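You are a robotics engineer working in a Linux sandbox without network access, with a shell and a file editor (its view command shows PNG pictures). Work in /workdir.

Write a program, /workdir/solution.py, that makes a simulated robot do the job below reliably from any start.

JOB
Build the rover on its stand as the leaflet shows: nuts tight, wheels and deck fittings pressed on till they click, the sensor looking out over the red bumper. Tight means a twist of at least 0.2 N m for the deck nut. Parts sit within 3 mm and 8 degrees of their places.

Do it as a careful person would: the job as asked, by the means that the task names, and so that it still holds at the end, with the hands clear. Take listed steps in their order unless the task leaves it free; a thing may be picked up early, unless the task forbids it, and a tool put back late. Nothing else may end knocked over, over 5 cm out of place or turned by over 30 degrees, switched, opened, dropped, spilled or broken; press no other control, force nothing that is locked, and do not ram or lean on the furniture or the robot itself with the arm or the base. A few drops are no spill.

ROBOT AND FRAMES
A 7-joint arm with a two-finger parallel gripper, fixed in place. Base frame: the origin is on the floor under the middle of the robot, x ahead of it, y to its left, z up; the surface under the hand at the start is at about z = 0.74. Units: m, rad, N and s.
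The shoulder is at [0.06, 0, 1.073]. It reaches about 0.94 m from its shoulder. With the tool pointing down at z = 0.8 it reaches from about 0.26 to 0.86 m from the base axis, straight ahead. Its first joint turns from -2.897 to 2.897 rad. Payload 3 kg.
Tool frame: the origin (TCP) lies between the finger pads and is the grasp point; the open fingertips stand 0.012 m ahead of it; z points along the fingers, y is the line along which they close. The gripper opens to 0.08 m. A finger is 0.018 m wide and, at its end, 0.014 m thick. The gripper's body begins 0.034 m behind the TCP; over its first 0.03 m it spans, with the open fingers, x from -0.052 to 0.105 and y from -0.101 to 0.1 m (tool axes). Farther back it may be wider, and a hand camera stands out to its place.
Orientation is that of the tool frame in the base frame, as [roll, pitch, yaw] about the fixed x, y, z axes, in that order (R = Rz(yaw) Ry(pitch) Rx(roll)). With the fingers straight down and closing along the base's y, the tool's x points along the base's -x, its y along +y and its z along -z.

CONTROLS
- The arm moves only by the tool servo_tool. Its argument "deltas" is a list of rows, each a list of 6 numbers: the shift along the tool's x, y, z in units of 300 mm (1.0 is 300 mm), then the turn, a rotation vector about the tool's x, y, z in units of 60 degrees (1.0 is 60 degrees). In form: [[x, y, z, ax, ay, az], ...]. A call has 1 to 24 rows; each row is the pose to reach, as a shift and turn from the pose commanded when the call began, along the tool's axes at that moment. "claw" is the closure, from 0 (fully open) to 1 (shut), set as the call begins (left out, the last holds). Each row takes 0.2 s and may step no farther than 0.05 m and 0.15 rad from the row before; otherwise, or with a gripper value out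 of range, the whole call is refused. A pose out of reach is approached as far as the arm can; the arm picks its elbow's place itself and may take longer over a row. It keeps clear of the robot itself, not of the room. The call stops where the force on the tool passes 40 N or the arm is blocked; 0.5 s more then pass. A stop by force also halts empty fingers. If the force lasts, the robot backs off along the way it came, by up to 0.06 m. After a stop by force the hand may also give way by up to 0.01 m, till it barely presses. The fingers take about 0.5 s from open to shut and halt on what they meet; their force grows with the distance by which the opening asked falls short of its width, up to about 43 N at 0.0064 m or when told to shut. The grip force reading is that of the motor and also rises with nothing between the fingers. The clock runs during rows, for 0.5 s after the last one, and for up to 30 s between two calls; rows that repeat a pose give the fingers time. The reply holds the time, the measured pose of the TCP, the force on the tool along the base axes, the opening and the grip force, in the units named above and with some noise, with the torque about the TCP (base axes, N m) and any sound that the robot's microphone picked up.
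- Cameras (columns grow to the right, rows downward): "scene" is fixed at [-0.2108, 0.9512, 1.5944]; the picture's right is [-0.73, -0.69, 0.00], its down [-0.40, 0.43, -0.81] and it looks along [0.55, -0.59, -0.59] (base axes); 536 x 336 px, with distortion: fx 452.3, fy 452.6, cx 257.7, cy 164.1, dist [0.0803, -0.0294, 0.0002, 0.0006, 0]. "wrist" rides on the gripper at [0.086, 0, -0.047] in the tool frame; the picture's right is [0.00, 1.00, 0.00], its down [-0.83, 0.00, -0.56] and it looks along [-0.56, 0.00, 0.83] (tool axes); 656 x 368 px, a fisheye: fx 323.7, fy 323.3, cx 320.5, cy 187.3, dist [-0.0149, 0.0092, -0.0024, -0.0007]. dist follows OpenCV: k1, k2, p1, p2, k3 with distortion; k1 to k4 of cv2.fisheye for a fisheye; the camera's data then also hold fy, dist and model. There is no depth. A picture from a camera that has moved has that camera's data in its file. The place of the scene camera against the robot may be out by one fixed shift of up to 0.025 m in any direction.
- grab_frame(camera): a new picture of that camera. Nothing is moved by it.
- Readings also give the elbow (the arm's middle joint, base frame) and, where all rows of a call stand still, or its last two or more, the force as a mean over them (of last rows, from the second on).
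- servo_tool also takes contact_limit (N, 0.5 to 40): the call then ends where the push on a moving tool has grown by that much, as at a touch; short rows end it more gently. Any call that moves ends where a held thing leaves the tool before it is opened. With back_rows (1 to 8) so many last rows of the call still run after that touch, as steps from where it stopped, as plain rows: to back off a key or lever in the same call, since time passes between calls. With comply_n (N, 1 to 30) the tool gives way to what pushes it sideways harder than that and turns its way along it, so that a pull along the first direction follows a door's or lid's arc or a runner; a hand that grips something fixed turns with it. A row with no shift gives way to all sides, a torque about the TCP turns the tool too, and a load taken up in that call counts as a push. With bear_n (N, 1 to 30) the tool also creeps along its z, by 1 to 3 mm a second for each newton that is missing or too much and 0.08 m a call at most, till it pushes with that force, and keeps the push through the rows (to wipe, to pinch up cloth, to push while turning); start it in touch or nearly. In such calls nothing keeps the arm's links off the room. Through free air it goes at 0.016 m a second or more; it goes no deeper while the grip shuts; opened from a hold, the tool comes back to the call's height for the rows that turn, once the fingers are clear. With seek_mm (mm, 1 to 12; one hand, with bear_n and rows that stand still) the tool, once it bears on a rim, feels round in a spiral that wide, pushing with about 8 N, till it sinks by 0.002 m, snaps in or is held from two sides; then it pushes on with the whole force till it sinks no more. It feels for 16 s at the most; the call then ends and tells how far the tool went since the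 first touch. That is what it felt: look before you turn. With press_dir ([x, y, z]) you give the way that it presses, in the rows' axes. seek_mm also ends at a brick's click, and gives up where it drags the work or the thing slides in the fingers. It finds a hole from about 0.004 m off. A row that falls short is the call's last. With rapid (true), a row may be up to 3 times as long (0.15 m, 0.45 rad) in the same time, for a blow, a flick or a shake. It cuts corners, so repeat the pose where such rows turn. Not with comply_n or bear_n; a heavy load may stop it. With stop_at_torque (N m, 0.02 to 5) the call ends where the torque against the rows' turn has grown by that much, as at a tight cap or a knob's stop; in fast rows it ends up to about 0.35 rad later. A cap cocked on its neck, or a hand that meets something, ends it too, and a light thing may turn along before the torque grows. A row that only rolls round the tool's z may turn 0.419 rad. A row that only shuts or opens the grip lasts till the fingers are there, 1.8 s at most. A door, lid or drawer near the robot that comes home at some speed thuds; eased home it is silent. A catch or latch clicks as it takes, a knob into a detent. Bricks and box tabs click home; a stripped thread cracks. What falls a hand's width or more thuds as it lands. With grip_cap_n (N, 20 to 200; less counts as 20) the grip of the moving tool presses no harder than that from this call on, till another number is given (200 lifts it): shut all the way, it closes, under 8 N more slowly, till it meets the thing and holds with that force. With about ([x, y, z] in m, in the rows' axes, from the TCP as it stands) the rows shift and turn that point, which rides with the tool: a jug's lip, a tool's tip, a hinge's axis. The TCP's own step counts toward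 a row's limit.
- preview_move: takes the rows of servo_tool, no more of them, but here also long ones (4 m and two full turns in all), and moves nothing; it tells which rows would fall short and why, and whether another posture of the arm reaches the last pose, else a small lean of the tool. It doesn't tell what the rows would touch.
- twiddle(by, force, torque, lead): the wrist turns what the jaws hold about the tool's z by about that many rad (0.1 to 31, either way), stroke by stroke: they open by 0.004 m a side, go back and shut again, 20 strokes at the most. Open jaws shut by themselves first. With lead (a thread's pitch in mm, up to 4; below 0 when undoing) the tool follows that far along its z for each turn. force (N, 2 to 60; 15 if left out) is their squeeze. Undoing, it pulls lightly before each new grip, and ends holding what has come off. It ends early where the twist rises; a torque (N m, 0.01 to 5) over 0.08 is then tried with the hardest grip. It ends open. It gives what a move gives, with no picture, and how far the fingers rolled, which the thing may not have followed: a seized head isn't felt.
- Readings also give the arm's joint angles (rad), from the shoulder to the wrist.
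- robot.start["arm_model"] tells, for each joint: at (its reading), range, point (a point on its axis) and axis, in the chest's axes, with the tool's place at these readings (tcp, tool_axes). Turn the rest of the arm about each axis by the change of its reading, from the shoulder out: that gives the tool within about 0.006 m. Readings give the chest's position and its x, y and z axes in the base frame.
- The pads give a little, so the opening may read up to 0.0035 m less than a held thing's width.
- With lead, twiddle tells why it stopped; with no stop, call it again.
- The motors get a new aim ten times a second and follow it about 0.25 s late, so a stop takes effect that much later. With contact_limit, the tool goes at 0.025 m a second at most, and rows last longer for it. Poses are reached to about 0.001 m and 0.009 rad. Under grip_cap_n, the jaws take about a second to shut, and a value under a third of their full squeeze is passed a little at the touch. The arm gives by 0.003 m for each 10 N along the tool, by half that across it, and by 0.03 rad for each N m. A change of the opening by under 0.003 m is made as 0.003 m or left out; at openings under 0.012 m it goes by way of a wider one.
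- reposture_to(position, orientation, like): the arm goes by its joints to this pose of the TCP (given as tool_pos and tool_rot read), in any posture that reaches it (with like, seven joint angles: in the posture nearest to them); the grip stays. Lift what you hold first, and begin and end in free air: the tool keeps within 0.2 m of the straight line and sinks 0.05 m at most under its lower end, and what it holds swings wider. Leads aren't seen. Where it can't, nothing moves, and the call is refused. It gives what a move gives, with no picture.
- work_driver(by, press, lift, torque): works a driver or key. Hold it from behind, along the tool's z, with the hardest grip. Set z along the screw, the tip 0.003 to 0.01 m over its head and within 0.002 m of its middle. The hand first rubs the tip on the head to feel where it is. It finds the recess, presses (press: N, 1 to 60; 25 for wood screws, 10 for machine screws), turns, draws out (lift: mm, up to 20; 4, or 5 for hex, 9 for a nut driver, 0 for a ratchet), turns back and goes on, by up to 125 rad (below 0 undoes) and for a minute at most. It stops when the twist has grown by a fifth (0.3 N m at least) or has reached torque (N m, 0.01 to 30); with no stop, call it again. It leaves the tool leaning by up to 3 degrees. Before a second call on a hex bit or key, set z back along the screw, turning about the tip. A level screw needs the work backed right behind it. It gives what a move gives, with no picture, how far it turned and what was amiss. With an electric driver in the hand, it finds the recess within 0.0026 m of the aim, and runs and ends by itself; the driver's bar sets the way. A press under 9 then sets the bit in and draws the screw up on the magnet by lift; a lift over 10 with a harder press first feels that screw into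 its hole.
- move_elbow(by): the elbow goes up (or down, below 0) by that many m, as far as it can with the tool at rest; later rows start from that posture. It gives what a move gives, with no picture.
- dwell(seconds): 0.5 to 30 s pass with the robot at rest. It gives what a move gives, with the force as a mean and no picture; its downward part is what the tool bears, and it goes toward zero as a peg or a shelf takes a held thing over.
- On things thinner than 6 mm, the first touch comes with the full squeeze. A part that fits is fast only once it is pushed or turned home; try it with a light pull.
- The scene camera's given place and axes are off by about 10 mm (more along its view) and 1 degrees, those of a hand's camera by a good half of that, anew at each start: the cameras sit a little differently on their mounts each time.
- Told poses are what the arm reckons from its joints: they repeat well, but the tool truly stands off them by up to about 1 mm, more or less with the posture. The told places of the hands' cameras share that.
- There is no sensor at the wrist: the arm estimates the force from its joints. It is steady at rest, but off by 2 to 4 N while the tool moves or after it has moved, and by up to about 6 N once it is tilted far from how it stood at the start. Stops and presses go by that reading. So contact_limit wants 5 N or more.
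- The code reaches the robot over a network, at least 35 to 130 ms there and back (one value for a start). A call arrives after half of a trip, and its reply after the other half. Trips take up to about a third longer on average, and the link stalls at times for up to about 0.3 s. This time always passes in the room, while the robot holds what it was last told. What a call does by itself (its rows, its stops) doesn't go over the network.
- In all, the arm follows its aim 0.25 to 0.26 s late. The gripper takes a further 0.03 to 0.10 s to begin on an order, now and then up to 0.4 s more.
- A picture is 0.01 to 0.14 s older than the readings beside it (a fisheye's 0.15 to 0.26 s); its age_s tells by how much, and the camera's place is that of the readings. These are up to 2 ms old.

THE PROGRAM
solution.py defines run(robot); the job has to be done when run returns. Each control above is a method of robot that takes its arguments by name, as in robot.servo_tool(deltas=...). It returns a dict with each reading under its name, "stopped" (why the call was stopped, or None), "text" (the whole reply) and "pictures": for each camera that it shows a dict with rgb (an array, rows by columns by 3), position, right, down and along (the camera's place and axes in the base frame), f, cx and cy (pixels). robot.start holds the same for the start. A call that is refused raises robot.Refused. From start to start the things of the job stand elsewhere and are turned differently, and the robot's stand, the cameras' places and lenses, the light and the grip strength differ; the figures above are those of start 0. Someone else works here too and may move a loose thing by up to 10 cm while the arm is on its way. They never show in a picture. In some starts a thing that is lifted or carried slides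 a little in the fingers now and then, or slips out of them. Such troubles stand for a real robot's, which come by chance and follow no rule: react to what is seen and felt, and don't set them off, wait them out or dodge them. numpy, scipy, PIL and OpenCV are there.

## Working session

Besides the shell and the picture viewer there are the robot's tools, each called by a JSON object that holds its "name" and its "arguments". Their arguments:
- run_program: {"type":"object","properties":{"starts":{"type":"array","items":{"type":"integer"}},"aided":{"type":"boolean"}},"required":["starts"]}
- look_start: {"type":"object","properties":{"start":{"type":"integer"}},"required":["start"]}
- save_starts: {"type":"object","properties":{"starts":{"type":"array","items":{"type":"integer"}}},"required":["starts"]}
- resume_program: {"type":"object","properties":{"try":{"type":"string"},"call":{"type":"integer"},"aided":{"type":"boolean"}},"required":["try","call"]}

Start 0 reads:
clock: 0.0
tool_pos: [0.4754, 0.0336, 1.0972]
tool_rot: [-3.141, 0.0, 3.141]
force: [0.0, 0.0, 0.0]
wrist_torque: [0.0, 0.0, 0.0]
grip_width: 0.08
grasp_force: 0.1
joint angles: [0.065, -0.419, 0.014, 2.435, 0.007, 1.126, 0.075]
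elbow: [0.0072, -0.0021, 1.395]
chest position: [0.0001, 0.0001, 1.0731]
chest axes: [[1.0, 0.0, 0.0], [0.0, 1.0, 0.0], [0.0, 0.0, 1.0]]
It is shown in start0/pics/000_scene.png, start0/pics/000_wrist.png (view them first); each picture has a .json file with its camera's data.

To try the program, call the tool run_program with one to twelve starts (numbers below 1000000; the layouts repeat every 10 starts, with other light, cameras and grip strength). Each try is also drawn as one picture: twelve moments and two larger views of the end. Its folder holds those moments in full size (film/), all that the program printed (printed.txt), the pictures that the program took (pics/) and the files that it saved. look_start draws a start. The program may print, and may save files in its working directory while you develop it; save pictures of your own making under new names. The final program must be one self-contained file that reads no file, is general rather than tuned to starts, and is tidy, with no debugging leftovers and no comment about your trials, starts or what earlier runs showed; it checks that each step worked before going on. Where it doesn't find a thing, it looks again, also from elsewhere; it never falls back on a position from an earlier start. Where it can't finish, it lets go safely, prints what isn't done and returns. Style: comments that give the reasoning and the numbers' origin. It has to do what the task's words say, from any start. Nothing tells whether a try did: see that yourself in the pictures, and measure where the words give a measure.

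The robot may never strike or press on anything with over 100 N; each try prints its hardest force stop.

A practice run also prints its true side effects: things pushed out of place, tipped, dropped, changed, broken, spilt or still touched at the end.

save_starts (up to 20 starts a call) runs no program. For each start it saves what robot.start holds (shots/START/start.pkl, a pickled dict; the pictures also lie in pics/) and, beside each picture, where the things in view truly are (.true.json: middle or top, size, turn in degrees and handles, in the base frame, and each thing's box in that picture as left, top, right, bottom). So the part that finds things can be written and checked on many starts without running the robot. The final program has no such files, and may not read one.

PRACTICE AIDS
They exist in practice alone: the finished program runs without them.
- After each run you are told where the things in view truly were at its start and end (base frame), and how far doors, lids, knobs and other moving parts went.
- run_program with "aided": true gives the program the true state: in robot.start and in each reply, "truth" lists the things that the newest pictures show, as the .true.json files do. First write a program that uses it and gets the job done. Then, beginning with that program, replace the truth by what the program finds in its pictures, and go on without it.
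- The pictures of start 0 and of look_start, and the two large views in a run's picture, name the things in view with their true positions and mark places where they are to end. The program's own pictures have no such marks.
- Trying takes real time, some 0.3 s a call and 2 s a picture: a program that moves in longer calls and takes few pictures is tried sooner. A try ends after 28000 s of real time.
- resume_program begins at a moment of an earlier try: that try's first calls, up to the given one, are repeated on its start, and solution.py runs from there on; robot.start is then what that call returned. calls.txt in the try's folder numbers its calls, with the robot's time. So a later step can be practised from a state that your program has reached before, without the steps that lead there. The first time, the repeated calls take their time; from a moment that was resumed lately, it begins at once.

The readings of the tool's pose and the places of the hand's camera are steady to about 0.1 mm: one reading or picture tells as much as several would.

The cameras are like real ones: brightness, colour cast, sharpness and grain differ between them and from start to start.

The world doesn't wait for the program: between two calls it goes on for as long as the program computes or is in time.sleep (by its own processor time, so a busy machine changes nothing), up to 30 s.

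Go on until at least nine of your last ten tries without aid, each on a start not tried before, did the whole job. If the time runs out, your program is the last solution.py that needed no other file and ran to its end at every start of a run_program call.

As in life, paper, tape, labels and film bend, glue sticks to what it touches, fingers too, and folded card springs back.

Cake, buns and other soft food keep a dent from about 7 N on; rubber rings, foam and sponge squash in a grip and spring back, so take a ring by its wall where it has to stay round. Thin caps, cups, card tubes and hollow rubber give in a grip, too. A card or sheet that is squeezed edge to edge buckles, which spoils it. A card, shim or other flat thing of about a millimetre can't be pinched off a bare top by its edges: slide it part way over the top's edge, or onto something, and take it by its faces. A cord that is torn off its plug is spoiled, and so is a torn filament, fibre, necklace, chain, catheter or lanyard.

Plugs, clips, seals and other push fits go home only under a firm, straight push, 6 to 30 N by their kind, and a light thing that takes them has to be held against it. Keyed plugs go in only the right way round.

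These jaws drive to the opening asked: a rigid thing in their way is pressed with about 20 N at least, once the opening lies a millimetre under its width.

```bash
cd /workdir; ls -laR . | head -50; cat start0/pics/*.json; nproc; free -g; python3 -c "import cv2, scipy, numpy; print(cv2.__version__, scipy.__version__, numpy.__version__)"
```

```text
.:
total 16
drwxr-xr-x  4 agent agent 4096 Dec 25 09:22 .
drwxr-xr-x 22 root  root  4096 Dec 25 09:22 ..
drwxr-xr-x  2 agent agent 4096 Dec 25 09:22 pics
drwxr-xr-x  3 agent agent 4096 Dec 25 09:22 start0

./pics:
total 8
drwxr-xr-x 2 agent agent 4096 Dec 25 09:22 .
drwxr-xr-x 4 agent agent 4096 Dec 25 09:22 ..

./start0:
total 12
drwxr-xr-x 3 agent agent 4096 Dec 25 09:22 .
drwxr-xr-x 4 agent agent 4096 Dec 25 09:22 ..
drwxr-xr-x 2 agent agent 4096 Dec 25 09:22 pics

./start0/pics:
total 624
drwxr-xr-x 2 agent agent   4096 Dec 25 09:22 .
drwxr-xr-x 3 agent agent   4096 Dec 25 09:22 ..
-rw-r--r-- 1 agent agent    277 Jan  1  1970 000_scene.json
-rw-r--r-- 1 agent agent 306698 Jan  1  1970 000_scene.png
-rw-r--r-- 1 agent agent    270 Jan  1  1970 000_wrist.json
-rw-r--r-- 1 agent agent 314416 Jan  1  1970 000_wrist.png
{"position": [-0.2108, 0.9512, 1.5944], "right": [-0.7284, -0.6851, 0.0], "down": [-0.4037, 0.4292, -0.808], "along": [0.5536, -0.5885, -0.5892], "f": 452.3, "cx": 257.7, "cy": 164.1, "fy": 452.6, "dist": [0.0803, -0.0294, 0.0002, 0.0006, 0], "model": "radial", "age_s": 0.106}{"position": [0.3902, 0.0342, 1.1451], "right": [-0.0022, 1.0, 0.0], "down": [0.8272, 0.0018, 0.5619], "along": [0.5619, 0.0012, -0.8272], "f": 323.7, "cx": 320.5, "cy": 187.3, "fy": 323.3, "dist": [-0.0149, 0.0092, -0.0024, -0.0007], "model": "fisheye", "age_s": 0.227}2
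               total        used        free      shared  buff/cache   available
Mem:               3           0           3           0           0           3
Swap:              0           0           0
4.12.0 1.16.1 2.3.5
```

View /workdir/start0/pics/000_scene.png

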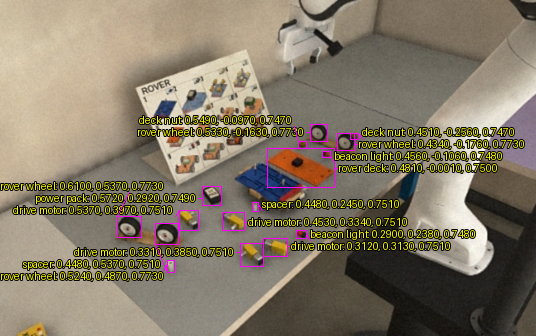

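View /workdir/start0/pics/000_wrist.png

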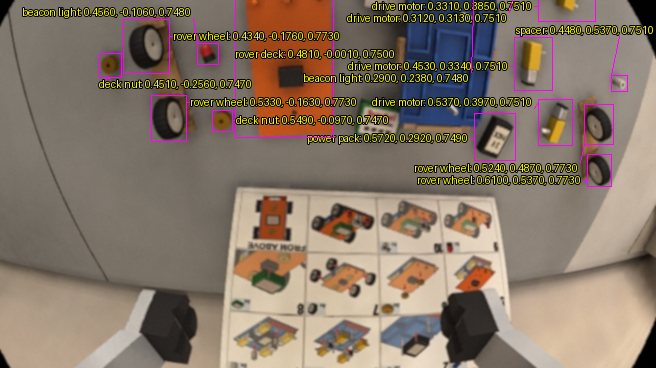

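{"name": "save_starts", "arguments": {"starts": [0,1,2,3,4,5,6,7,8,9,10,11,12,13,14,15,16,17,18,19]}}

```text
shots/0: start.pkl, pics/000_scene.true.json, pics/000_wrist.true.json
shots/1: start.pkl, pics/000_scene.true.json, pics/000_wrist.true.json
shots/2: start.pkl, pics/000_scene.true.json, pics/000_wrist.true.json
shots/3: start.pkl, pics/000_scene.true.json, pics/000_wrist.true.json
shots/4: start.pkl, pics/000_scene.true.json, pics/000_wrist.true.json
shots/5: start.pkl, pics/000_scene.true.json, pics/000_wrist.true.json
shots/6: start.pkl, pics/000_scene.true.json, pics/000_wrist.true.json
shots/7: start.pkl, pics/000_scene.true.json, pics/000_wrist.true.json
shots/8: start.pkl, pics/000_scene.true.json, pics/000_wrist.true.json
shots/9: start.pkl, pics/000_scene.true.json, pics/000_wrist.true.json
shots/10: start.pkl, pics/000_scene.true.json, pics/000_wrist.true.json
shots/11: start.pkl, pics/000_scene.true.json, pics/000_wrist.true.json
shots/12: start.pkl, pics/000_scene.true.json, pics/000_wrist.true.json
shots/13: start.pkl, pics/000_scene.true.json, pics/000_wrist.true.json
shots/14: start.pkl, pics/000_scene.true.json, pics/000_wrist.true.json
shots/15: start.pkl, pics/000_scene.true.json, pics/000_wrist.true.json
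shots/16: start.pkl, pics/000_scene.true.json, pics/000_wrist.true.json
shots/17: start.pkl, pics/000_scene.true.json, pics/000_wrist.true.json
shots/18: start.pkl, pics/000_scene.true.json, pics/000_wrist.true.json
shots/19: start.pkl, pics/000_scene.true.json, pics/000_wrist.true.json
```

{"name": "look_start", "arguments": {"start": 1}}

```text
clock: 0.0
tool_pos: [0.4763, -0.1585, 1.0795]
tool_rot: [3.141, 0.0, -3.141]
force: [0.0, 0.0, 0.0]
wrist_torque: [0.0, 0.0, 0.0]
grip_width: 0.0801
grasp_force: 0.0
joint angles: [-0.031, -0.33, -0.311, 2.384, -0.112, 1.075, -0.272]
elbow: [0.0311, -0.0241, 1.3969]
chest position: [0.0003, -0.0001, 1.0729]
chest axes: [[1.0, 0.0, 0.0], [0.0, 1.0, 0.0], [0.0, 0.0, 1.0]]
pictures: runs/002_start1/pics/000_scene.png, runs/002_start1/pics/000_wrist.png
```

```bash
cd /workdir; ls shots/0 shots/0/pics; cat shots/0/pics/000_scene.true.json; echo; cat shots/0/pics/000_wrist.true.json; python3 -c "
import pickle
d=pickle.load(open('shots/0/start.pkl','rb'))
for k,v in d.items():
    if k=='pictures':
        for c,p in v.items(): print(c,{a:(b if a!='rgb' else b.shape) for a,b in p.items()})
    else: print(k,v)
"
```

```text
shots/0:
pics
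start.pkl

shots/0/pics:
000_scene.json
000_scene.png
000_scene.true.json
000_wrist.json
000_wrist.png
000_wrist.true.json
{"time_s": 0.0, "things": [{"name": "power pack", "centre": [0.572, 0.292, 0.749], "size": [0.034, 0.058, 0.019], "yaw": -106.0, "tilt": 0, "foot_top_z": [0.74, 0.759], "box": [202, 186, 221, 205]}, {"name": "drive motor", "centre": [0.453, 0.334, 0.751], "size": [0.062, 0.022, 0.035], "yaw": 4.0, "tilt": 90, "foot_top_z": [0.74, 0.762], "box": [222, 212, 244, 230]}, {"name": "drive motor", "centre": [0.331, 0.385, 0.751], "size": [0.062, 0.022, 0.035], "yaw": 172.0, "tilt": 90, "foot_top_z": [0.74, 0.762], "box": [240, 243, 263, 266]}, {"name": "drive motor", "centre": [0.312, 0.313, 0.751], "size": [0.062, 0.022, 0.035], "yaw": 19.0, "tilt": 90, "foot_top_z": [0.74, 0.762], "box": [263, 238, 287, 256]}, {"name": "drive motor", "centre": [0.537, 0.397, 0.751], "size": [0.062, 0.022, 0.035], "yaw": 173.0, "tilt": 90, "foot_top_z": [0.74, 0.762], "box": [179, 210, 198, 230]}, {"name": "rover deck", "centre": [0.481, -0.001, 0.75], "size": [0.1, 0.192, 0.02], "yaw": -89.0, "tilt": 0, "foot_top_z": [0.74, 0.76], "box": [267, 148, 334, 187]}, {"name": "spacer", "centre": [0.448, 0.245, 0.751], "size": [0.015, 0.014, 0.022], "yaw": -12.0, "tilt": 0, "foot_top_z": [0.74, 0.762], "box": [252, 202, 258, 211]}, {"name": "spacer", "centre": [0.448, 0.537, 0.751], "size": [0.015, 0.014, 0.022], "yaw": -49.0, "tilt": 0, "foot_top_z": [0.74, 0.762], "box": [167, 260, 174, 272]}, {"name": "rover wheel", "centre": [0.524, 0.487, 0.773], "size": [0.056, 0.056, 0.02], "yaw": 30.0, "tilt": 90, "foot_top_z": [0.739, 0.806], "box": [155, 223, 178, 244]}, {"name": "rover wheel", "centre": [0.434, -0.176, 0.773], "size": [0.056, 0.056, 0.02], "yaw": 8.0, "tilt": 90, "foot_top_z":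 [0.739, 0.806], "box": [337, 133, 354, 150]}, {"name": "rover wheel", "centre": [0.61, 0.537, 0.773], "size": [0.056, 0.056, 0.02], "yaw": 30.0, "tilt": 90, "foot_top_z": [0.739, 0.806], "box": [117, 216, 141, 237]}, {"name": "rover wheel", "centre": [0.533, -0.163, 0.773], "size": [0.056, 0.056, 0.02], "yaw": 8.0, "tilt": 90, "foot_top_z": [0.739, 0.806], "box": [310, 124, 327, 141]}, {"name": "deck nut", "centre": [0.549, -0.097, 0.747], "size": [0.026, 0.026, 0.014], "yaw": -8.0, "tilt": 0, "foot_top_z": [0.74, 0.754], "box": [298, 141, 306, 148]}, {"name": "beacon light", "centre": [0.29, 0.238, 0.748], "size": [0.016, 0.016, 0.024], "yaw": 14.0, "tilt": 90, "foot_top_z": [0.74, 0.756], "box": [296, 230, 306, 238]}, {"name": "deck nut", "centre": [0.451, -0.256, 0.747], "size": [0.026, 0.026, 0.014], "yaw": -37.0, "tilt": 0, "foot_top_z": [0.74, 0.754], "box": [350, 133, 358, 139]}, {"name": "beacon light", "centre": [0.456, -0.106, 0.748], "size": [0.016, 0.016, 0.024], "yaw": -161.0, "tilt": 90, "foot_top_z": [0.74, 0.756], "box": [322, 151, 330, 157]}]}
{"time_s": 0.0, "things": [{"name": "power pack", "centre": [0.572, 0.292, 0.749], "size": [0.034, 0.058, 0.019], "yaw": -106.0, "tilt": 0, "foot_top_z": [0.74, 0.759], "box": [474, 113, 515, 160]}, {"name": "drive motor", "centre": [0.453, 0.334, 0.751], "size": [0.062, 0.022, 0.035], "yaw": 4.0, "tilt": 90, "foot_top_z": [0.74, 0.762], "box": [514, 37, 552, 90]}, {"name": "drive motor", "centre": [0.331, 0.385, 0.751], "size": [0.062, 0.022, 0.035], "yaw": 172.0, "tilt": 90, "foot_top_z": [0.74, 0.762], "box": [538, -45, 595, 21]}, {"name": "drive motor", "centre": [0.312, 0.313, 0.751], "size": [0.062, 0.022, 0.035], "yaw": 19.0, "tilt": 90, "foot_top_z": [0.74, 0.762], "box": [513, -69, 564, -5]}, {"name": "drive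 motor", "centre": [0.537, 0.397, 0.751], "size": [0.062, 0.022, 0.035], "yaw": 173.0, "tilt": 90, "foot_top_z": [0.74, 0.762], "box": [538, 99, 572, 145]}, {"name": "rover deck", "centre": [0.481, -0.001, 0.75], "size": [0.1, 0.192, 0.02], "yaw": -89.0, "tilt": 0, "foot_top_z": [0.74, 0.76], "box": [235, -12, 333, 137]}, {"name": "spacer", "centre": [0.448, 0.245, 0.751], "size": [0.015, 0.014, 0.022], "yaw": -12.0, "tilt": 0, "foot_top_z": [0.74, 0.762]}, {"name": "spacer", "centre": [0.448, 0.537, 0.751], "size": [0.015, 0.014, 0.022], "yaw": -49.0, "tilt": 0, "foot_top_z": [0.74, 0.762], "box": [611, 75, 627, 91]}, {"name": "rover wheel", "centre": [0.524, 0.487, 0.773], "size": [0.056, 0.056, 0.02], "yaw": 30.0, "tilt": 90, "foot_top_z": [0.739, 0.806], "box": [584, 104, 613, 144]}, {"name": "rover wheel", "centre": [0.434, -0.176, 0.773], "size": [0.056, 0.056, 0.02], "yaw": 8.0, "tilt": 90, "foot_top_z": [0.739, 0.806], "box": [123, 19, 169, 73]}, {"name": "rover wheel", "centre": [0.61, 0.537, 0.773], "size": [0.056, 0.056, 0.02], "yaw": 30.0, "tilt": 90, "foot_top_z": [0.739, 0.806], "box": [587, 154, 611, 186]}, {"name": "rover wheel", "centre": [0.533, -0.163, 0.773], "size": [0.056, 0.056, 0.02], "yaw": 8.0, "tilt": 90, "foot_top_z": [0.739, 0.806], "box": [151, 95, 186, 141]}, {"name": "deck nut", "centre": [0.549, -0.097, 0.747], "size": [0.026, 0.026, 0.014], "yaw": -8.0, "tilt": 0, "foot_top_z": [0.74, 0.754], "box": [212, 110, 232, 131]}, {"name": "beacon light", "centre": [0.29, 0.238, 0.748], "size": [0.016, 0.016, 0.024], "yaw": 14.0, "tilt": 90, "foot_top_z": [0.74, 0.756], "box": [475, -79, 498, -53]}, {"name": "deck nut", "centre": [0.451, -0.256, 0.747], "size": [0.026, 0.026, 0.014], "yaw": -37.0, "tilt": 0, "foot_top_z": [0.74, 0.754], "box": [99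, 53, 121, 77]}, {"name": "beacon light", "centre": [0.456, -0.106, 0.748], "size": [0.016, 0.016, 0.024], "yaw": -161.0, "tilt": 90, "foot_top_z": [0.74, 0.756], "box": [197, 43, 218, 64]}]}stopped None
text clock: 0.0
tool_pos: [0.4754, 0.0336, 1.0972]
tool_rot: [-3.141, 0.0, 3.141]
force: [0.0, 0.0, 0.0]
wrist_torque: [0.0, 0.0, 0.0]
grip_width: 0.08
grasp_force: 0.1
joint angles: [0.065, -0.419, 0.014, 2.435, 0.007, 1.126, 0.075]
elbow: [0.0072, -0.0021, 1.395]
chest position: [0.0001, 0.0001, 1.0731]
chest axes: [[1.0, 0.0, 0.0], [0.0, 1.0, 0.0], [0.0, 0.0, 1.0]]
clock 0.0
tool_pos [0.4754, 0.0336, 1.0972]
tool_rot [-3.141, 0.0, 3.141]
force [0.0, 0.0, 0.0]
wrist_torque [0.0, 0.0, 0.0]
grip_width 0.08
grasp_force 0.1
joint angles [0.065, -0.419, 0.014, 2.435, 0.007, 1.126, 0.075]
elbow [0.0072, -0.0021, 1.395]
chest position [0.0001, 0.0001, 1.0731]
chest axes [[1.0, 0.0, 0.0], [0.0, 1.0, 0.0], [0.0, 0.0, 1.0]]
scene {'position': array([-0.2108,  0.9512,  1.5944]), 'right': array([-0.7284, -0.6851,  0.    ]), 'down': array([-0.4037,  0.4292, -0.808 ]), 'along': array([ 0.5536, -0.5885, -0.5892]), 'f': 452.3, 'cx': 257.7, 'cy': 164.1, 'fy': 452.6, 'dist': array([ 0.0803, -0.0294,  0.0002,  0.0006,  0.    ]), 'model': 'radial', 'age_s': 0.106, 'rgb': (336, 536, 3)}
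wrist {'position': array([0.3902, 0.0342, 1.1451]), 'right': array([-0.0022,  1.    ,  0.    ]), 'down': array([0.8272, 0.0018, 0.5619]), 'along': array([ 0.5619,  0.0012, -0.8272]), 'f': 323.7, 'cx': 320.5, 'cy': 187.3, 'fy': 323.3, 'dist': array([-0.0149,  0.0092, -0.0024, -0.0007]), 'model': 'fisheye', 'age_s': 0.227, 'rgb': (368, 656, 3)}
arm_model {'at': [0.06458, -0.41905, 0.01466, 2.43491, 0.00681, 1.12574, 0.07418], 'range': [[-2.86234, 2.86234], [-1.72788, 1.72788], [-2.86234, 2.86234], [0.10472, 3.03687], [-2.86234, 2.86234], [-0.57596, 3.12414], [-3.64774, 2.07694]], 'point': [[0.06, 0.0, 0.0], [0.06, 0.0, 0.0], [-0.0683, -0.0083, 0.2887], [0.0068, -0.0022, 0.3222], [0.3878, 0.027, 0.2313], [0.3878, 0.027, 0.2313], [0.4756, 0.0336, 0.1243]], 'axis': [[0.0, 0.0, 1.0], [-0.0646, 0.9979, 0.0], [-0.406, -0.0263, 0.9135], [-0.0779, 0.9969, -0.0059], [0.9, 0.0677, -0.4306], [-0.075, 0.9972, 0.0002], [-0.0001, 0.0002, -1.0]], 'slides': [False, False, False, False, False, False, False], 'tcp': [0.4755, 0.0336, 0.0243], 'tool_axes': [[-1.0, -0.0008, 0.0001], [-0.0008, 1.0, 0.0002], [-0.0001, 0.0002, -1.0]]}
```

```bash
cd /workdir; mkdir -p v; python3 -c "
import cv2
for s in [0,1]:
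  for c in ['scene','wrist']:
    im=cv2.imread(f'shots/{s}/pics/000_{c}.png')
    cv2.imwrite(f'v/s{s}_{c}.png',cv2.resize(im,None,fx=2.5,fy=2.5,interpolation=cv2.INTER_CUBIC))
"
```

```text
(no output)
```

View /workdir/v/s0_scene.png

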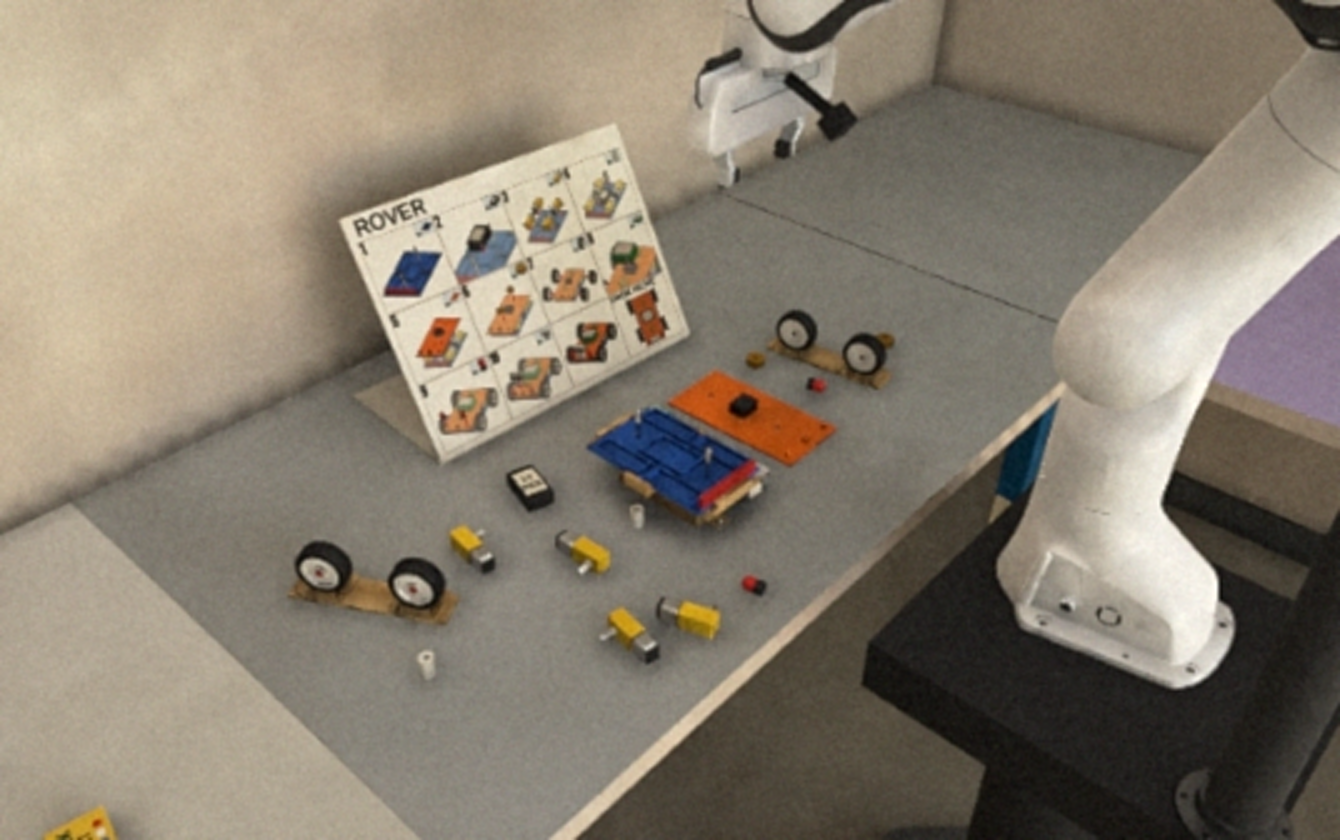

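View /workdir/v/s0_wrist.png

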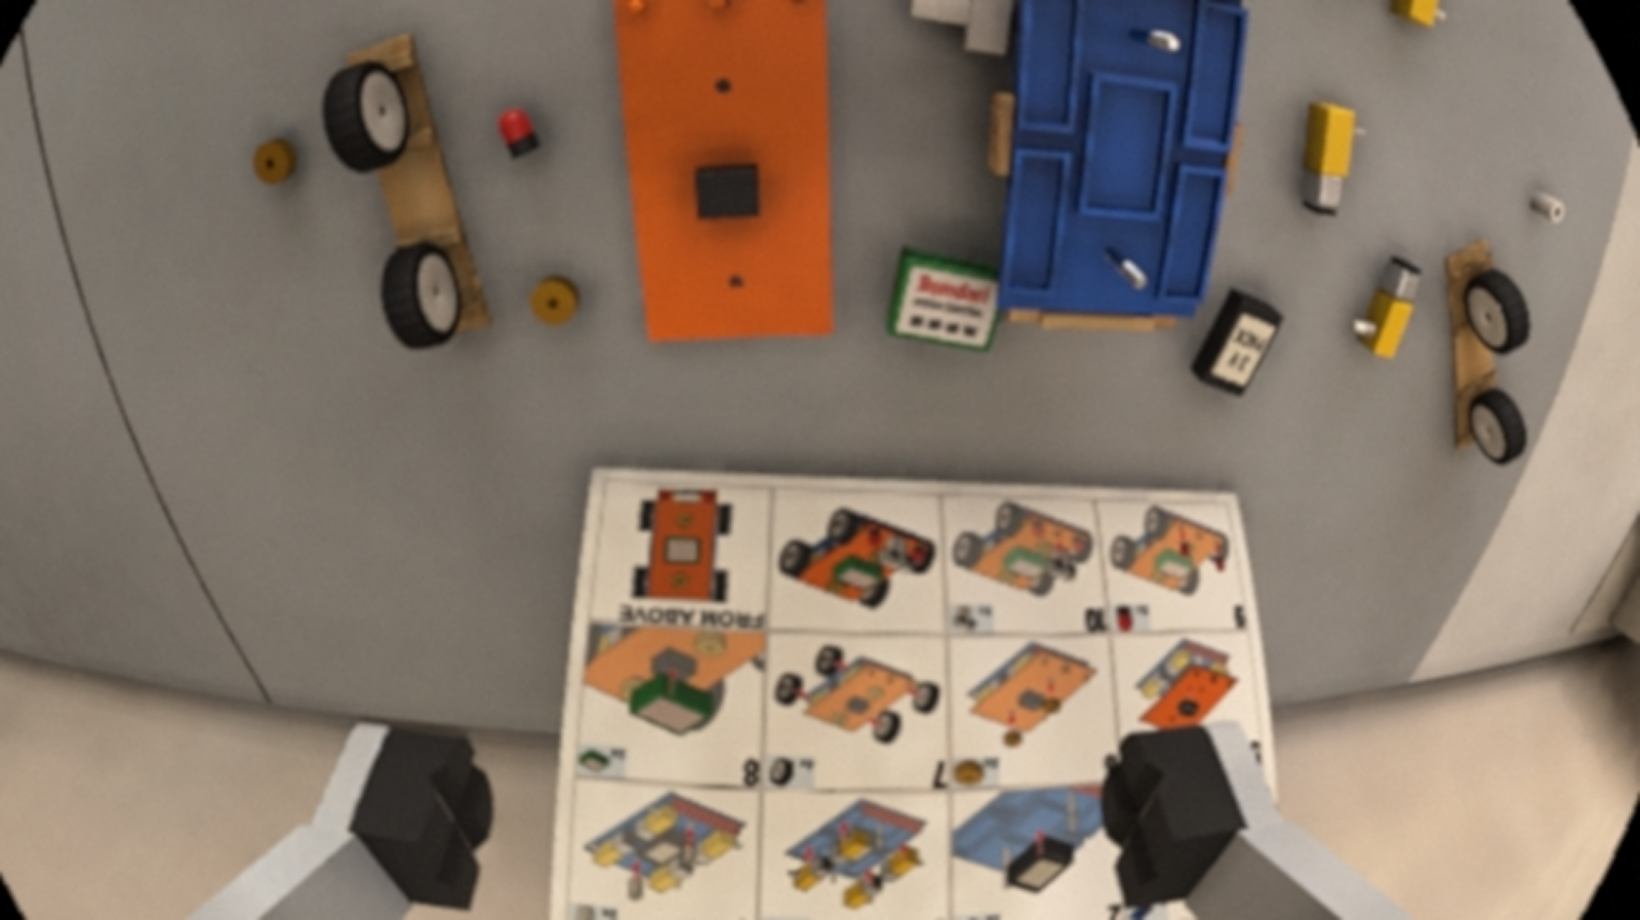

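```bash
cd /workdir; python3 -c "
import cv2, numpy as np
for k,rng in enumerate([range(0,6),range(6,12)]):
  ims=[cv2.resize(cv2.imread(f'shots/{s}/pics/000_scene.png'),None,fx=1.5,fy=1.5,interpolation=cv2.INTER_CUBIC) for s in rng]
  cv2.imwrite(f'v/m{k}.png',np.vstack([np.hstack(ims[i:i+2]) for i in range(0,6,2)]))
  ims=[cv2.resize(cv2.imread(f'shots/{s}/pics/000_wrist.png'),None,fx=1.3,fy=1.3,interpolation=cv2.INTER_CUBIC) for s in rng]
  cv2.imwrite(f'v/w{k}.png',np.vstack([np.hstack(ims[i:i+2]) for i in range(0,6,2)]))
import json,pickle
for s in range(20):
  T={}
  for c in ['scene','wrist']:
    for t in json.load(open(f'shots/{s}/pics/000_{c}.true.json'))['things']:
      T[(t['name'],tuple(t['centre']))]=t
  d=pickle.load(open(f'shots/{s}/start.pkl','rb'))
  print('START',s,d['tool_pos'],d['chest position'],d['pictures']['scene']['position'],d['pictures']['wrist']['f'])
  if s<11:
   for k in sorted(T):
    t=T[k]; print('  ',{a:b for a,b in t.items() if a!='box'}.values())
" | sed 's/dict_values//'
```

```text
START 0 [0.4754, 0.0336, 1.0972] [0.0001, 0.0001, 1.0731] [-0.2108  0.9512  1.5944] 323.7
   (['beacon light', [0.29, 0.238, 0.748], [0.016, 0.016, 0.024], 14.0, 90, [0.74, 0.756]])
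   (['beacon light', [0.456, -0.106, 0.748], [0.016, 0.016, 0.024], -161.0, 90, [0.74, 0.756]])
   (['deck nut', [0.451, -0.256, 0.747], [0.026, 0.026, 0.014], -37.0, 0, [0.74, 0.754]])
   (['deck nut', [0.549, -0.097, 0.747], [0.026, 0.026, 0.014], -8.0, 0, [0.74, 0.754]])
   (['drive motor', [0.312, 0.313, 0.751], [0.062, 0.022, 0.035], 19.0, 90, [0.74, 0.762]])
   (['drive motor', [0.331, 0.385, 0.751], [0.062, 0.022, 0.035], 172.0, 90, [0.74, 0.762]])
   (['drive motor', [0.453, 0.334, 0.751], [0.062, 0.022, 0.035], 4.0, 90, [0.74, 0.762]])
   (['drive motor', [0.537, 0.397, 0.751], [0.062, 0.022, 0.035], 173.0, 90, [0.74, 0.762]])
   (['power pack', [0.572, 0.292, 0.749], [0.034, 0.058, 0.019], -106.0, 0, [0.74, 0.759]])
   (['rover deck', [0.481, -0.001, 0.75], [0.1, 0.192, 0.02], -89.0, 0, [0.74, 0.76]])
   (['rover wheel', [0.434, -0.176, 0.773], [0.056, 0.056, 0.02], 8.0, 90, [0.739, 0.806]])
   (['rover wheel', [0.524, 0.487, 0.773], [0.056, 0.056, 0.02], 30.0, 90, [0.739, 0.806]])
   (['rover wheel', [0.533, -0.163, 0.773], [0.056, 0.056, 0.02], 8.0, 90, [0.739, 0.806]])
   (['rover wheel', [0.61, 0.537, 0.773], [0.056, 0.056, 0.02], 30.0, 90, [0.739, 0.806]])
   (['spacer', [0.448, 0.245, 0.751], [0.015, 0.014, 0.022], -12.0, 0, [0.74, 0.762]])
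   (['spacer', [0.448, 0.537, 0.751], [0.015, 0.014, 0.022], -49.0, 0, [0.74, 0.762]])
START 1 [0.4763, -0.1585, 1.0795] [0.0003, -0.0001, 1.0729] [ 0.7115 -0.2496  1.7148] 323.7
   (['beacon light', [0.556, -0.023, 0.748], [0.016, 0.016, 0.024], -130.0, 90, [0.74, 0.756]])
   (['beacon light', [0.575, -0.076, 0.748], [0.016, 0.016, 0.024], 98.0, 90, [0.74, 0.756]])
   (['deck nut', [0.647, 0.014, 0.747], [0.026, 0.026, 0.014], 143.0, 0, [0.74, 0.754]])
   (['deck nut', [0.723, 0.088, 0.747], [0.026, 0.026, 0.014], -68.0, 0, [0.74, 0.754]])
   (['drive motor', [0.314, 0.163, 0.751], [0.062, 0.022, 0.035], -130.0, 90, [0.74, 0.762]])
   (['drive motor', [0.439, 0.157, 0.751], [0.062, 0.022, 0.035], 31.0, 90, [0.74, 0.762]])
   (['drive motor', [0.473, 0.314, 0.751], [0.062, 0.022, 0.035], -135.0, 90, [0.74, 0.762]])
   (['drive motor', [0.557, 0.225, 0.751], [0.062, 0.022, 0.035], 40.0, 90, [0.74, 0.762]])
   (['power pack', [0.582, 0.344, 0.749], [0.034, 0.058, 0.019], -161.0, 0, [0.74, 0.759]])
   (['rover deck', [0.795, -0.036, 0.75], [0.1, 0.192, 0.02], -49.0, 0, [0.74, 0.76]])
   (['rover wheel', [0.317, 0.282, 0.773], [0.056, 0.056, 0.02], 60.0, 90, [0.739, 0.806]])
   (['rover wheel', [0.366, 0.368, 0.773], [0.056, 0.056, 0.02], 60.0, 90, [0.739, 0.806]])
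   (['rover wheel', [0.834, -0.151, 0.773], [0.056, 0.056, 0.02], 50.0, 90, [0.739, 0.806]])
   (['rover wheel', [0.898, -0.075, 0.773], [0.056, 0.056, 0.02], 50.0, 90, [0.739, 0.806]])
   (['spacer', [0.497, 0.44, 0.751], [0.015, 0.014, 0.022], 172.0, 0, [0.74, 0.762]])
   (['spacer', [0.625, 0.254, 0.751], [0.015, 0.014, 0.022], -176.0, 0, [0.74, 0.762]])
START 2 [0.3905, 0.1279, 1.1148] [-0.0, -0.0, 1.0728] [-0.0627  0.3526  1.7808] 323.7
   (['beacon light', [0.447, 0.49, 0.748], [0.016, 0.016, 0.024], 56.0, 90, [0.74, 0.756]])
   (['beacon light', [0.477, 0.115, 0.748], [0.016, 0.016, 0.024], -139.0, 90, [0.74, 0.756]])
   (['deck nut', [0.322, 0.169, 0.747], [0.026, 0.026, 0.014], -85.0, 0, [0.74, 0.754]])
   (['deck nut', [0.743, 0.354, 0.747], [0.026, 0.026, 0.014], -77.0, 0, [0.74, 0.754]])
   (['drive motor', [0.142, 0.53, 0.751], [0.062, 0.022, 0.035], -139.0, 90, [0.74, 0.762]])
   (['drive motor', [0.191, 0.452, 0.751], [0.062, 0.022, 0.035], -120.0, 90, [0.74, 0.762]])
   (['drive motor', [0.231, 0.338, 0.751], [0.062, 0.022, 0.035], 8.0, 90, [0.74, 0.762]])
   (['drive motor', [0.263, 0.573, 0.751], [0.062, 0.022, 0.035], 67.0, 90, [0.74, 0.762]])
   (['power pack', [0.13, 0.767, 0.749], [0.034, 0.058, 0.019], -38.0, 0, [0.74, 0.759]])
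   (['rover deck', [0.455, 0.351, 0.75], [0.1, 0.192, 0.02], -51.0, 0, [0.74, 0.76]])
   (['rover wheel', [-0.009, 0.636, 0.773], [0.056, 0.056, 0.02], 32.0, 90, [0.739, 0.806]])
   (['rover wheel', [0.076, 0.688, 0.773], [0.056, 0.056, 0.02], 32.0, 90, [0.739, 0.806]])
   (['rover wheel', [0.501, 0.211, 0.773], [0.056, 0.056, 0.02], 19.0, 90, [0.739, 0.806]])
   (['rover wheel', [0.596, 0.244, 0.773], [0.056, 0.056, 0.02], 19.0, 90, [0.739, 0.806]])
   (['spacer', [0.058, 0.515, 0.751], [0.015, 0.014, 0.022], 60.0, 0, [0.74, 0.762]])
   (['spacer', [0.352, 0.61, 0.751], [0.015, 0.014, 0.022], 51.0, 0, [0.74, 0.762]])
START 3 [0.1298, 0.3873, 1.1285] [-0.0001, 0.0001, 1.0729] [-0.1784  0.7074  1.5679] 323.7
   (['beacon light', [0.214, 0.529, 0.748], [0.016, 0.016, 0.024], -124.0, 90, [0.74, 0.756]])
   (['beacon light', [0.55, 0.219, 0.748], [0.016, 0.016, 0.024], 172.0, 90, [0.74, 0.756]])
   (['deck nut', [0.261, 0.482, 0.747], [0.026, 0.026, 0.014], -157.0, 0, [0.74, 0.754]])
   (['deck nut', [0.67, 0.476, 0.747], [0.026, 0.026, 0.014], -112.0, 0, [0.74, 0.754]])
   (['drive motor', [0.218, 0.603, 0.751], [0.062, 0.022, 0.035], -149.0, 90, [0.74, 0.762]])
   (['drive motor', [0.276, 0.699, 0.751], [0.062, 0.022, 0.035], -154.0, 90, [0.74, 0.762]])
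   (['drive motor', [0.305, 0.609, 0.751], [0.062, 0.022, 0.035], 45.0, 90, [0.74, 0.762]])
   (['drive motor', [0.33, 0.545, 0.751], [0.062, 0.022, 0.035], 42.0, 90, [0.74, 0.762]])
   (['power pack', [0.401, 0.656, 0.749], [0.034, 0.058, 0.019], 73.0, 0, [0.74, 0.759]])
   (['rover deck', [0.473, 0.332, 0.75], [0.1, 0.192, 0.02], -139.0, 0, [0.74, 0.76]])
   (['rover wheel', [0.119, 0.714, 0.773], [0.056, 0.056, 0.02], 69.0, 90, [0.739, 0.806]])
   (['rover wheel', [0.154, 0.808, 0.773], [0.056, 0.056, 0.02], 69.0, 90, [0.739, 0.806]])
   (['rover wheel', [0.657, 0.264, 0.773], [0.056, 0.056, 0.02], 52.0, 90, [0.739, 0.806]])
   (['rover wheel', [0.718, 0.343, 0.773], [0.056, 0.056, 0.02], 52.0, 90, [0.739, 0.806]])
   (['spacer', [0.467, 0.744, 0.751], [0.015, 0.014, 0.022], 75.0, 0, [0.74, 0.762]])
   (['spacer', [0.488, 0.608, 0.751], [0.015, 0.014, 0.022], 13.0, 0, [0.74, 0.762]])
START 4 [0.4356, 0.2138, 1.0602] [0.0, 0.0002, 1.073] [-0.6638  0.8762  1.576 ] 323.7
   (['beacon light', [0.525, 0.11, 0.748], [0.016, 0.016, 0.024], -18.0, 90, [0.74, 0.756]])
   (['beacon light', [0.581, 0.105, 0.748], [0.016, 0.016, 0.024], -115.0, 90, [0.74, 0.756]])
   (['deck nut', [0.216, 0.417, 0.747], [0.026, 0.026, 0.014], -79.0, 0, [0.74, 0.754]])
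   (['deck nut', [0.483, 0.169, 0.747], [0.026, 0.026, 0.014], -129.0, 0, [0.74, 0.754]])
   (['drive motor', [0.172, 0.579, 0.751], [0.062, 0.022, 0.035], -160.0, 90, [0.74, 0.762]])
   (['drive motor', [0.257, 0.525, 0.751], [0.062, 0.022, 0.035], -110.0, 90, [0.74, 0.762]])
   (['drive motor', [0.283, 0.382, 0.751], [0.062, 0.022, 0.035], 20.0, 90, [0.74, 0.762]])
   (['drive motor', [0.365, 0.562, 0.751], [0.062, 0.022, 0.035], 66.0, 90, [0.74, 0.762]])
   (['power pack', [0.277, 0.768, 0.749], [0.034, 0.058, 0.019], -45.0, 0, [0.74, 0.759]])
   (['rover deck', [0.546, 0.367, 0.75], [0.1, 0.192, 0.02], -44.0, 0, [0.74, 0.76]])
   (['rover wheel', [0.036, 0.666, 0.773], [0.056, 0.056, 0.02], 18.0, 90, [0.739, 0.806]])
   (['rover wheel', [0.131, 0.697, 0.773], [0.056, 0.056, 0.02], 18.0, 90, [0.739, 0.806]])
   (['rover wheel', [0.649, 0.274, 0.773], [0.056, 0.056, 0.02], 40.0, 90, [0.739, 0.806]])
   (['rover wheel', [0.726, 0.338, 0.773], [0.056, 0.056, 0.02], 40.0, 90, [0.739, 0.806]])
   (['spacer', [0.244, 0.628, 0.751], [0.015, 0.014, 0.022], -83.0, 0, [0.74, 0.762]])
   (['spacer', [0.307, 0.457, 0.751], [0.015, 0.014, 0.022], -35.0, 0, [0.74, 0.762]])
START 5 [-0.0436, 0.4832, 1.0903] [0.0001, 0.0, 1.0729] [0.1652 0.33   1.8206] 323.7
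   (['beacon light', [0.386, 0.632, 0.748], [0.016, 0.016, 0.024], -171.0, 90, [0.74, 0.756]])
   (['beacon light', [0.466, 0.131, 0.748], [0.016, 0.016, 0.024], -61.0, 90, [0.74, 0.756]])
   (['deck nut', [0.58, 0.52, 0.747], [0.026, 0.026, 0.014], -23.0, 0, [0.74, 0.754]])
   (['deck nut', [0.651, 0.209, 0.747], [0.026, 0.026, 0.014], 18.0, 0, [0.74, 0.754]])
   (['drive motor', [0.047, 0.612, 0.751], [0.062, 0.022, 0.035], -134.0, 90, [0.74, 0.762]])
   (['drive motor', [0.2, 0.521, 0.751], [0.062, 0.022, 0.035], 46.0, 90, [0.74, 0.762]])
   (['drive motor', [0.231, 0.622, 0.751], [0.062, 0.022, 0.035], 37.0, 90, [0.74, 0.762]])
   (['drive motor', [0.248, 0.751, 0.751], [0.062, 0.022, 0.035], -160.0, 90, [0.74, 0.762]])
   (['power pack', [0.096, 0.677, 0.749], [0.034, 0.058, 0.019], -34.0, 0, [0.74, 0.759]])
   (['rover deck', [0.461, 0.4, 0.75], [0.1, 0.192, 0.02], -53.0, 0, [0.74, 0.76]])
   (['rover wheel', [0.016, 0.733, 0.773], [0.056, 0.056, 0.02], 63.0, 90, [0.739, 0.806]])
   (['rover wheel', [0.061, 0.822, 0.773], [0.056, 0.056, 0.02], 63.0, 90, [0.739, 0.806]])
   (['rover wheel', [0.546, 0.287, 0.773], [0.056, 0.056, 0.02], 16.0, 90, [0.739, 0.806]])
   (['rover wheel', [0.642, 0.315, 0.773], [0.056, 0.056, 0.02], 16.0, 90, [0.739, 0.806]])
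   (['spacer', [0.156, 0.787, 0.751], [0.015, 0.014, 0.022], 47.0, 0, [0.74, 0.762]])
   (['spacer', [0.272, 0.546, 0.751], [0.015, 0.014, 0.022], 69.0, 0, [0.74, 0.762]])
START 6 [0.3876, 0.205, 1.0482] [-0.0, -0.0, 1.073] [-0.2274  0.6424  1.6279] 323.7
   (['beacon light', [0.463, 0.588, 0.748], [0.016, 0.016, 0.024], -44.0, 90, [0.74, 0.756]])
   (['beacon light', [0.514, 0.083, 0.748], [0.016, 0.016, 0.024], 3.0, 90, [0.74, 0.756]])
   (['deck nut', [0.344, 0.283, 0.747], [0.026, 0.026, 0.014], 127.0, 0, [0.74, 0.754]])
   (['deck nut', [0.416, 0.238, 0.747], [0.026, 0.026, 0.014], -170.0, 0, [0.74, 0.754]])
   (['drive motor', [0.121, 0.495, 0.751], [0.062, 0.022, 0.035], -136.0, 90, [0.74, 0.762]])
   (['drive motor', [0.214, 0.497, 0.751], [0.062, 0.022, 0.035], 61.0, 90, [0.74, 0.762]])
   (['drive motor', [0.298, 0.464, 0.751], [0.062, 0.022, 0.035], -100.0, 90, [0.74, 0.762]])
   (['drive motor', [0.385, 0.57, 0.751], [0.062, 0.022, 0.035], 34.0, 90, [0.74, 0.762]])
   (['power pack', [0.002, 0.695, 0.749], [0.034, 0.058, 0.019], 105.0, 0, [0.74, 0.759]])
   (['rover deck', [0.482, 0.368, 0.75], [0.1, 0.192, 0.02], -46.0, 0, [0.74, 0.76]])
   (['rover wheel', [0.106, 0.607, 0.773], [0.056, 0.056, 0.02], 57.0, 90, [0.739, 0.806]])
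   (['rover wheel', [0.16, 0.691, 0.773], [0.056, 0.056, 0.02], 57.0, 90, [0.739, 0.806]])
   (['rover wheel', [0.567, 0.204, 0.773], [0.056, 0.056, 0.02], 42.0, 90, [0.739, 0.806]])
   (['rover wheel', [0.641, 0.271, 0.773], [0.056, 0.056, 0.02], 42.0, 90, [0.739, 0.806]])
   (['spacer', [0.227, 0.85, 0.751], [0.015, 0.014, 0.022], 121.0, 0, [0.74, 0.762]])
   (['spacer', [0.268, 0.391, 0.751], [0.015, 0.014, 0.022], -168.0, 0, [0.74, 0.762]])
START 7 [0.4451, 0.1272, 1.0486] [-0.0001, 0.0, 1.073] [0.4341 0.1276 1.848 ] 323.7
   (['beacon light', [0.465, 0.335, 0.748], [0.016, 0.016, 0.024], 70.0, 90, [0.74, 0.756]])
   (['beacon light', [0.893, 0.284, 0.748], [0.016, 0.016, 0.024], 25.0, 90, [0.74, 0.756]])
   (['deck nut', [0.362, 0.455, 0.747], [0.026, 0.026, 0.014], 65.0, 0, [0.74, 0.754]])
   (['deck nut', [0.697, 0.12, 0.747], [0.026, 0.026, 0.014], -17.0, 0, [0.74, 0.754]])
   (['drive motor', [0.219, 0.686, 0.751], [0.062, 0.022, 0.035], -139.0, 90, [0.74, 0.762]])
   (['drive motor', [0.3, 0.557, 0.751], [0.062, 0.022, 0.035], 40.0, 90, [0.74, 0.762]])
   (['drive motor', [0.327, 0.726, 0.751], [0.062, 0.022, 0.035], -124.0, 90, [0.74, 0.762]])
   (['drive motor', [0.377, 0.629, 0.751], [0.062, 0.022, 0.035], 31.0, 90, [0.74, 0.762]])
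   (['power pack', [0.427, 0.706, 0.749], [0.034, 0.058, 0.019], -118.0, 0, [0.74, 0.759]])
   (['rover deck', [0.594, 0.443, 0.75], [0.1, 0.192, 0.02], -52.0, 0, [0.74, 0.76]])
   (['rover wheel', [0.259, 0.768, 0.773], [0.056, 0.056, 0.02], 50.0, 90, [0.739, 0.806]])
   (['rover wheel', [0.323, 0.845, 0.773], [0.056, 0.056, 0.02], 50.0, 90, [0.739, 0.806]])
   (['rover wheel', [0.655, 0.233, 0.773], [0.056, 0.056, 0.02], 62.0, 90, [0.739, 0.806]])
   (['rover wheel', [0.702, 0.321, 0.773], [0.056, 0.056, 0.02], 62.0, 90, [0.739, 0.806]])
   (['spacer', [0.114, 0.769, 0.751], [0.015, 0.014, 0.022], 41.0, 0, [0.74, 0.762]])
   (['spacer', [0.21, 0.561, 0.751], [0.015, 0.014, 0.022], -122.0, 0, [0.74, 0.762]])
START 8 [-0.0632, 0.4128, 1.0286] [-0.0, -0.0, 1.0731] [0.1994 0.1629 1.7973] 323.7
   (['beacon light', [0.479, 0.242, 0.748], [0.016, 0.016, 0.024], 170.0, 90, [0.74, 0.756]])
   (['beacon light', [0.638, 0.226, 0.748], [0.016, 0.016, 0.024], 122.0, 90, [0.74, 0.756]])
   (['deck nut', [0.54, 0.13, 0.747], [0.026, 0.026, 0.014], -53.0, 0, [0.74, 0.754]])
   (['deck nut', [0.746, 0.304, 0.747], [0.026, 0.026, 0.014], 37.0, 0, [0.74, 0.754]])
   (['drive motor', [0.193, 0.602, 0.751], [0.062, 0.022, 0.035], -170.0, 90, [0.74, 0.762]])
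   (['drive motor', [0.268, 0.696, 0.751], [0.062, 0.022, 0.035], -168.0, 90, [0.74, 0.762]])
   (['drive motor', [0.28, 0.527, 0.751], [0.062, 0.022, 0.035], 55.0, 90, [0.74, 0.762]])
   (['drive motor', [0.375, 0.698, 0.751], [0.062, 0.022, 0.035], 54.0, 90, [0.74, 0.762]])
   (['power pack', [0.441, 0.665, 0.749], [0.034, 0.058, 0.019], 124.0, 0, [0.74, 0.759]])
   (['rover deck', [0.489, 0.43, 0.75], [0.1, 0.192, 0.02], -56.0, 0, [0.74, 0.76]])
   (['rover wheel', [0.048, 0.7, 0.773], [0.056, 0.056, 0.02], 26.0, 90, [0.739, 0.806]])
   (['rover wheel', [0.138, 0.744, 0.773], [0.056, 0.056, 0.02], 26.0, 90, [0.739, 0.806]])
   (['rover wheel', [0.569, 0.264, 0.773], [0.056, 0.056, 0.02], 77.0, 90, [0.739, 0.806]])
   (['rover wheel', [0.592, 0.361, 0.773], [0.056, 0.056, 0.02], 77.0, 90, [0.739, 0.806]])
   (['spacer', [0.106, 0.611, 0.751], [0.015, 0.014, 0.022], -47.0, 0, [0.74, 0.762]])
   (['spacer', [0.468, 0.621, 0.751], [0.015, 0.014, 0.022], -112.0, 0, [0.74, 0.762]])
START 9 [0.3881, 0.0338, 1.1258] [-0.0001, 0.0001, 1.0729] [0.186  0.2539 1.7715] 323.7
   (['beacon light', [0.752, 0.242, 0.748], [0.016, 0.016, 0.024], 171.0, 90, [0.74, 0.756]])
   (['beacon light', [0.781, 0.205, 0.748], [0.016, 0.016, 0.024], -38.0, 90, [0.74, 0.756]])
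   (['deck nut', [0.614, 0.55, 0.747], [0.026, 0.026, 0.014], 143.0, 0, [0.74, 0.754]])
   (['deck nut', [0.676, 0.1, 0.747], [0.026, 0.026, 0.014], 123.0, 0, [0.74, 0.754]])
   (['drive motor', [0.24, 0.58, 0.751], [0.062, 0.022, 0.035], -123.0, 90, [0.74, 0.762]])
   (['drive motor', [0.291, 0.53, 0.751], [0.062, 0.022, 0.035], 26.0, 90, [0.74, 0.762]])
   (['drive motor', [0.34, 0.659, 0.751], [0.062, 0.022, 0.035], -151.0, 90, [0.74, 0.762]])
   (['drive motor', [0.393, 0.535, 0.751], [0.062, 0.022, 0.035], 38.0, 90, [0.74, 0.762]])
   (['power pack', [0.519, 0.601, 0.749], [0.034, 0.058, 0.019], -147.0, 0, [0.74, 0.759]])
   (['rover deck', [0.666, 0.36, 0.75], [0.1, 0.192, 0.02], 44.0, 0, [0.74, 0.76]])
   (['rover wheel', [0.268, 0.691, 0.773], [0.056, 0.056, 0.02], 58.0, 90, [0.739, 0.806]])
   (['rover wheel', [0.321, 0.776, 0.773], [0.056, 0.056, 0.02], 58.0, 90, [0.739, 0.806]])
   (['rover wheel', [0.592, 0.127, 0.773], [0.056, 0.056, 0.02], 60.0, 90, [0.739, 0.806]])
   (['rover wheel', [0.642, 0.214, 0.773], [0.056, 0.056, 0.02], 60.0, 90, [0.739, 0.806]])
   (['spacer', [0.244, 0.476, 0.751], [0.015, 0.014, 0.022], 176.0, 0, [0.74, 0.762]])
   (['spacer', [0.378, 0.385, 0.751], [0.015, 0.014, 0.022], 111.0, 0, [0.74, 0.762]])
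START 10 [0.4123, 0.1726, 1.1164] [0.0, -0.0, 1.0732] [0.2751 0.8062 1.4899] 323.7
   (['beacon light', [0.29, 0.238, 0.748], [0.016, 0.016, 0.024], 14.0, 90, [0.74, 0.756]])
   (['beacon light', [0.456, -0.106, 0.748], [0.016, 0.016, 0.024], -161.0, 90, [0.74, 0.756]])
   (['deck nut', [0.451, -0.256, 0.747], [0.026, 0.026, 0.014], -37.0, 0, [0.74, 0.754]])
   (['deck nut', [0.549, -0.096, 0.747], [0.026, 0.026, 0.014], -8.0, 0, [0.74, 0.754]])
   (['drive motor', [0.312, 0.313, 0.751], [0.062, 0.022, 0.035], 19.0, 90, [0.74, 0.762]])
   (['drive motor', [0.33, 0.385, 0.751], [0.062, 0.022, 0.035], 172.0, 90, [0.74, 0.762]])
   (['drive motor', [0.453, 0.334, 0.751], [0.062, 0.022, 0.035], 4.0, 90, [0.74, 0.762]])
   (['drive motor', [0.536, 0.397, 0.751], [0.062, 0.022, 0.035], 173.0, 90, [0.74, 0.762]])
   (['power pack', [0.571, 0.292, 0.749], [0.034, 0.058, 0.019], -106.0, 0, [0.74, 0.759]])
   (['rover deck', [0.481, -0.001, 0.75], [0.1, 0.192, 0.02], -88.0, 0, [0.74, 0.76]])
   (['rover wheel', [0.434, -0.176, 0.773], [0.056, 0.056, 0.02], 8.0, 90, [0.739, 0.806]])
   (['rover wheel', [0.523, 0.487, 0.773], [0.056, 0.056, 0.02], 30.0, 90, [0.739, 0.806]])
   (['rover wheel', [0.533, -0.163, 0.773], [0.056, 0.056, 0.02], 8.0, 90, [0.739, 0.806]])
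   (['rover wheel', [0.61, 0.537, 0.773], [0.056, 0.056, 0.02], 30.0, 90, [0.739, 0.806]])
   (['spacer', [0.448, 0.245, 0.751], [0.015, 0.014, 0.022], -12.0, 0, [0.74, 0.762]])
   (['spacer', [0.448, 0.537, 0.751], [0.015, 0.014, 0.022], -49.0, 0, [0.74, 0.762]])
START 11 [0.3629, 0.2715, 1.0788] [0.0001, 0.0003, 1.073] [ 0.2908 -0.1019  1.7237] 323.7
START 12 [0.3582, 0.3985, 1.0378] [-0.0, -0.0001, 1.073] [ 0.4063 -0.0433  2.1241] 323.7
START 13 [0.302, 0.3798, 1.1027] [-0.0001, 0.0, 1.073] [-0.0688  0.3838  2.081 ] 323.7
START 14 [0.3768, 0.4139, 1.0295] [0.0001, -0.0002, 1.0728] [-0.1551  0.7759  1.6356] 323.7
START 15 [-0.1447, 0.3626, 1.1345] [-0.0001, -0.0, 1.0731] [0.3357 0.1524 1.8266] 323.7
START 16 [0.0129, 0.5216, 1.0872] [-0.0001, 0.0002, 1.073] [0.1674 0.3432 1.8346] 323.7
START 17 [0.315, 0.3691, 1.1153] [0.0001, 0.0, 1.0729] [-0.0605  0.4045  2.1564] 323.7
START 18 [0.3821, 0.2984, 1.0487] [-0.0001, -0.0, 1.073] [0.3574 0.1702 1.8189] 323.7
START 19 [0.5083, 0.1934, 1.1074] [0.0001, 0.0, 1.0728] [0.1399 0.5296 1.7553] 323.7
```

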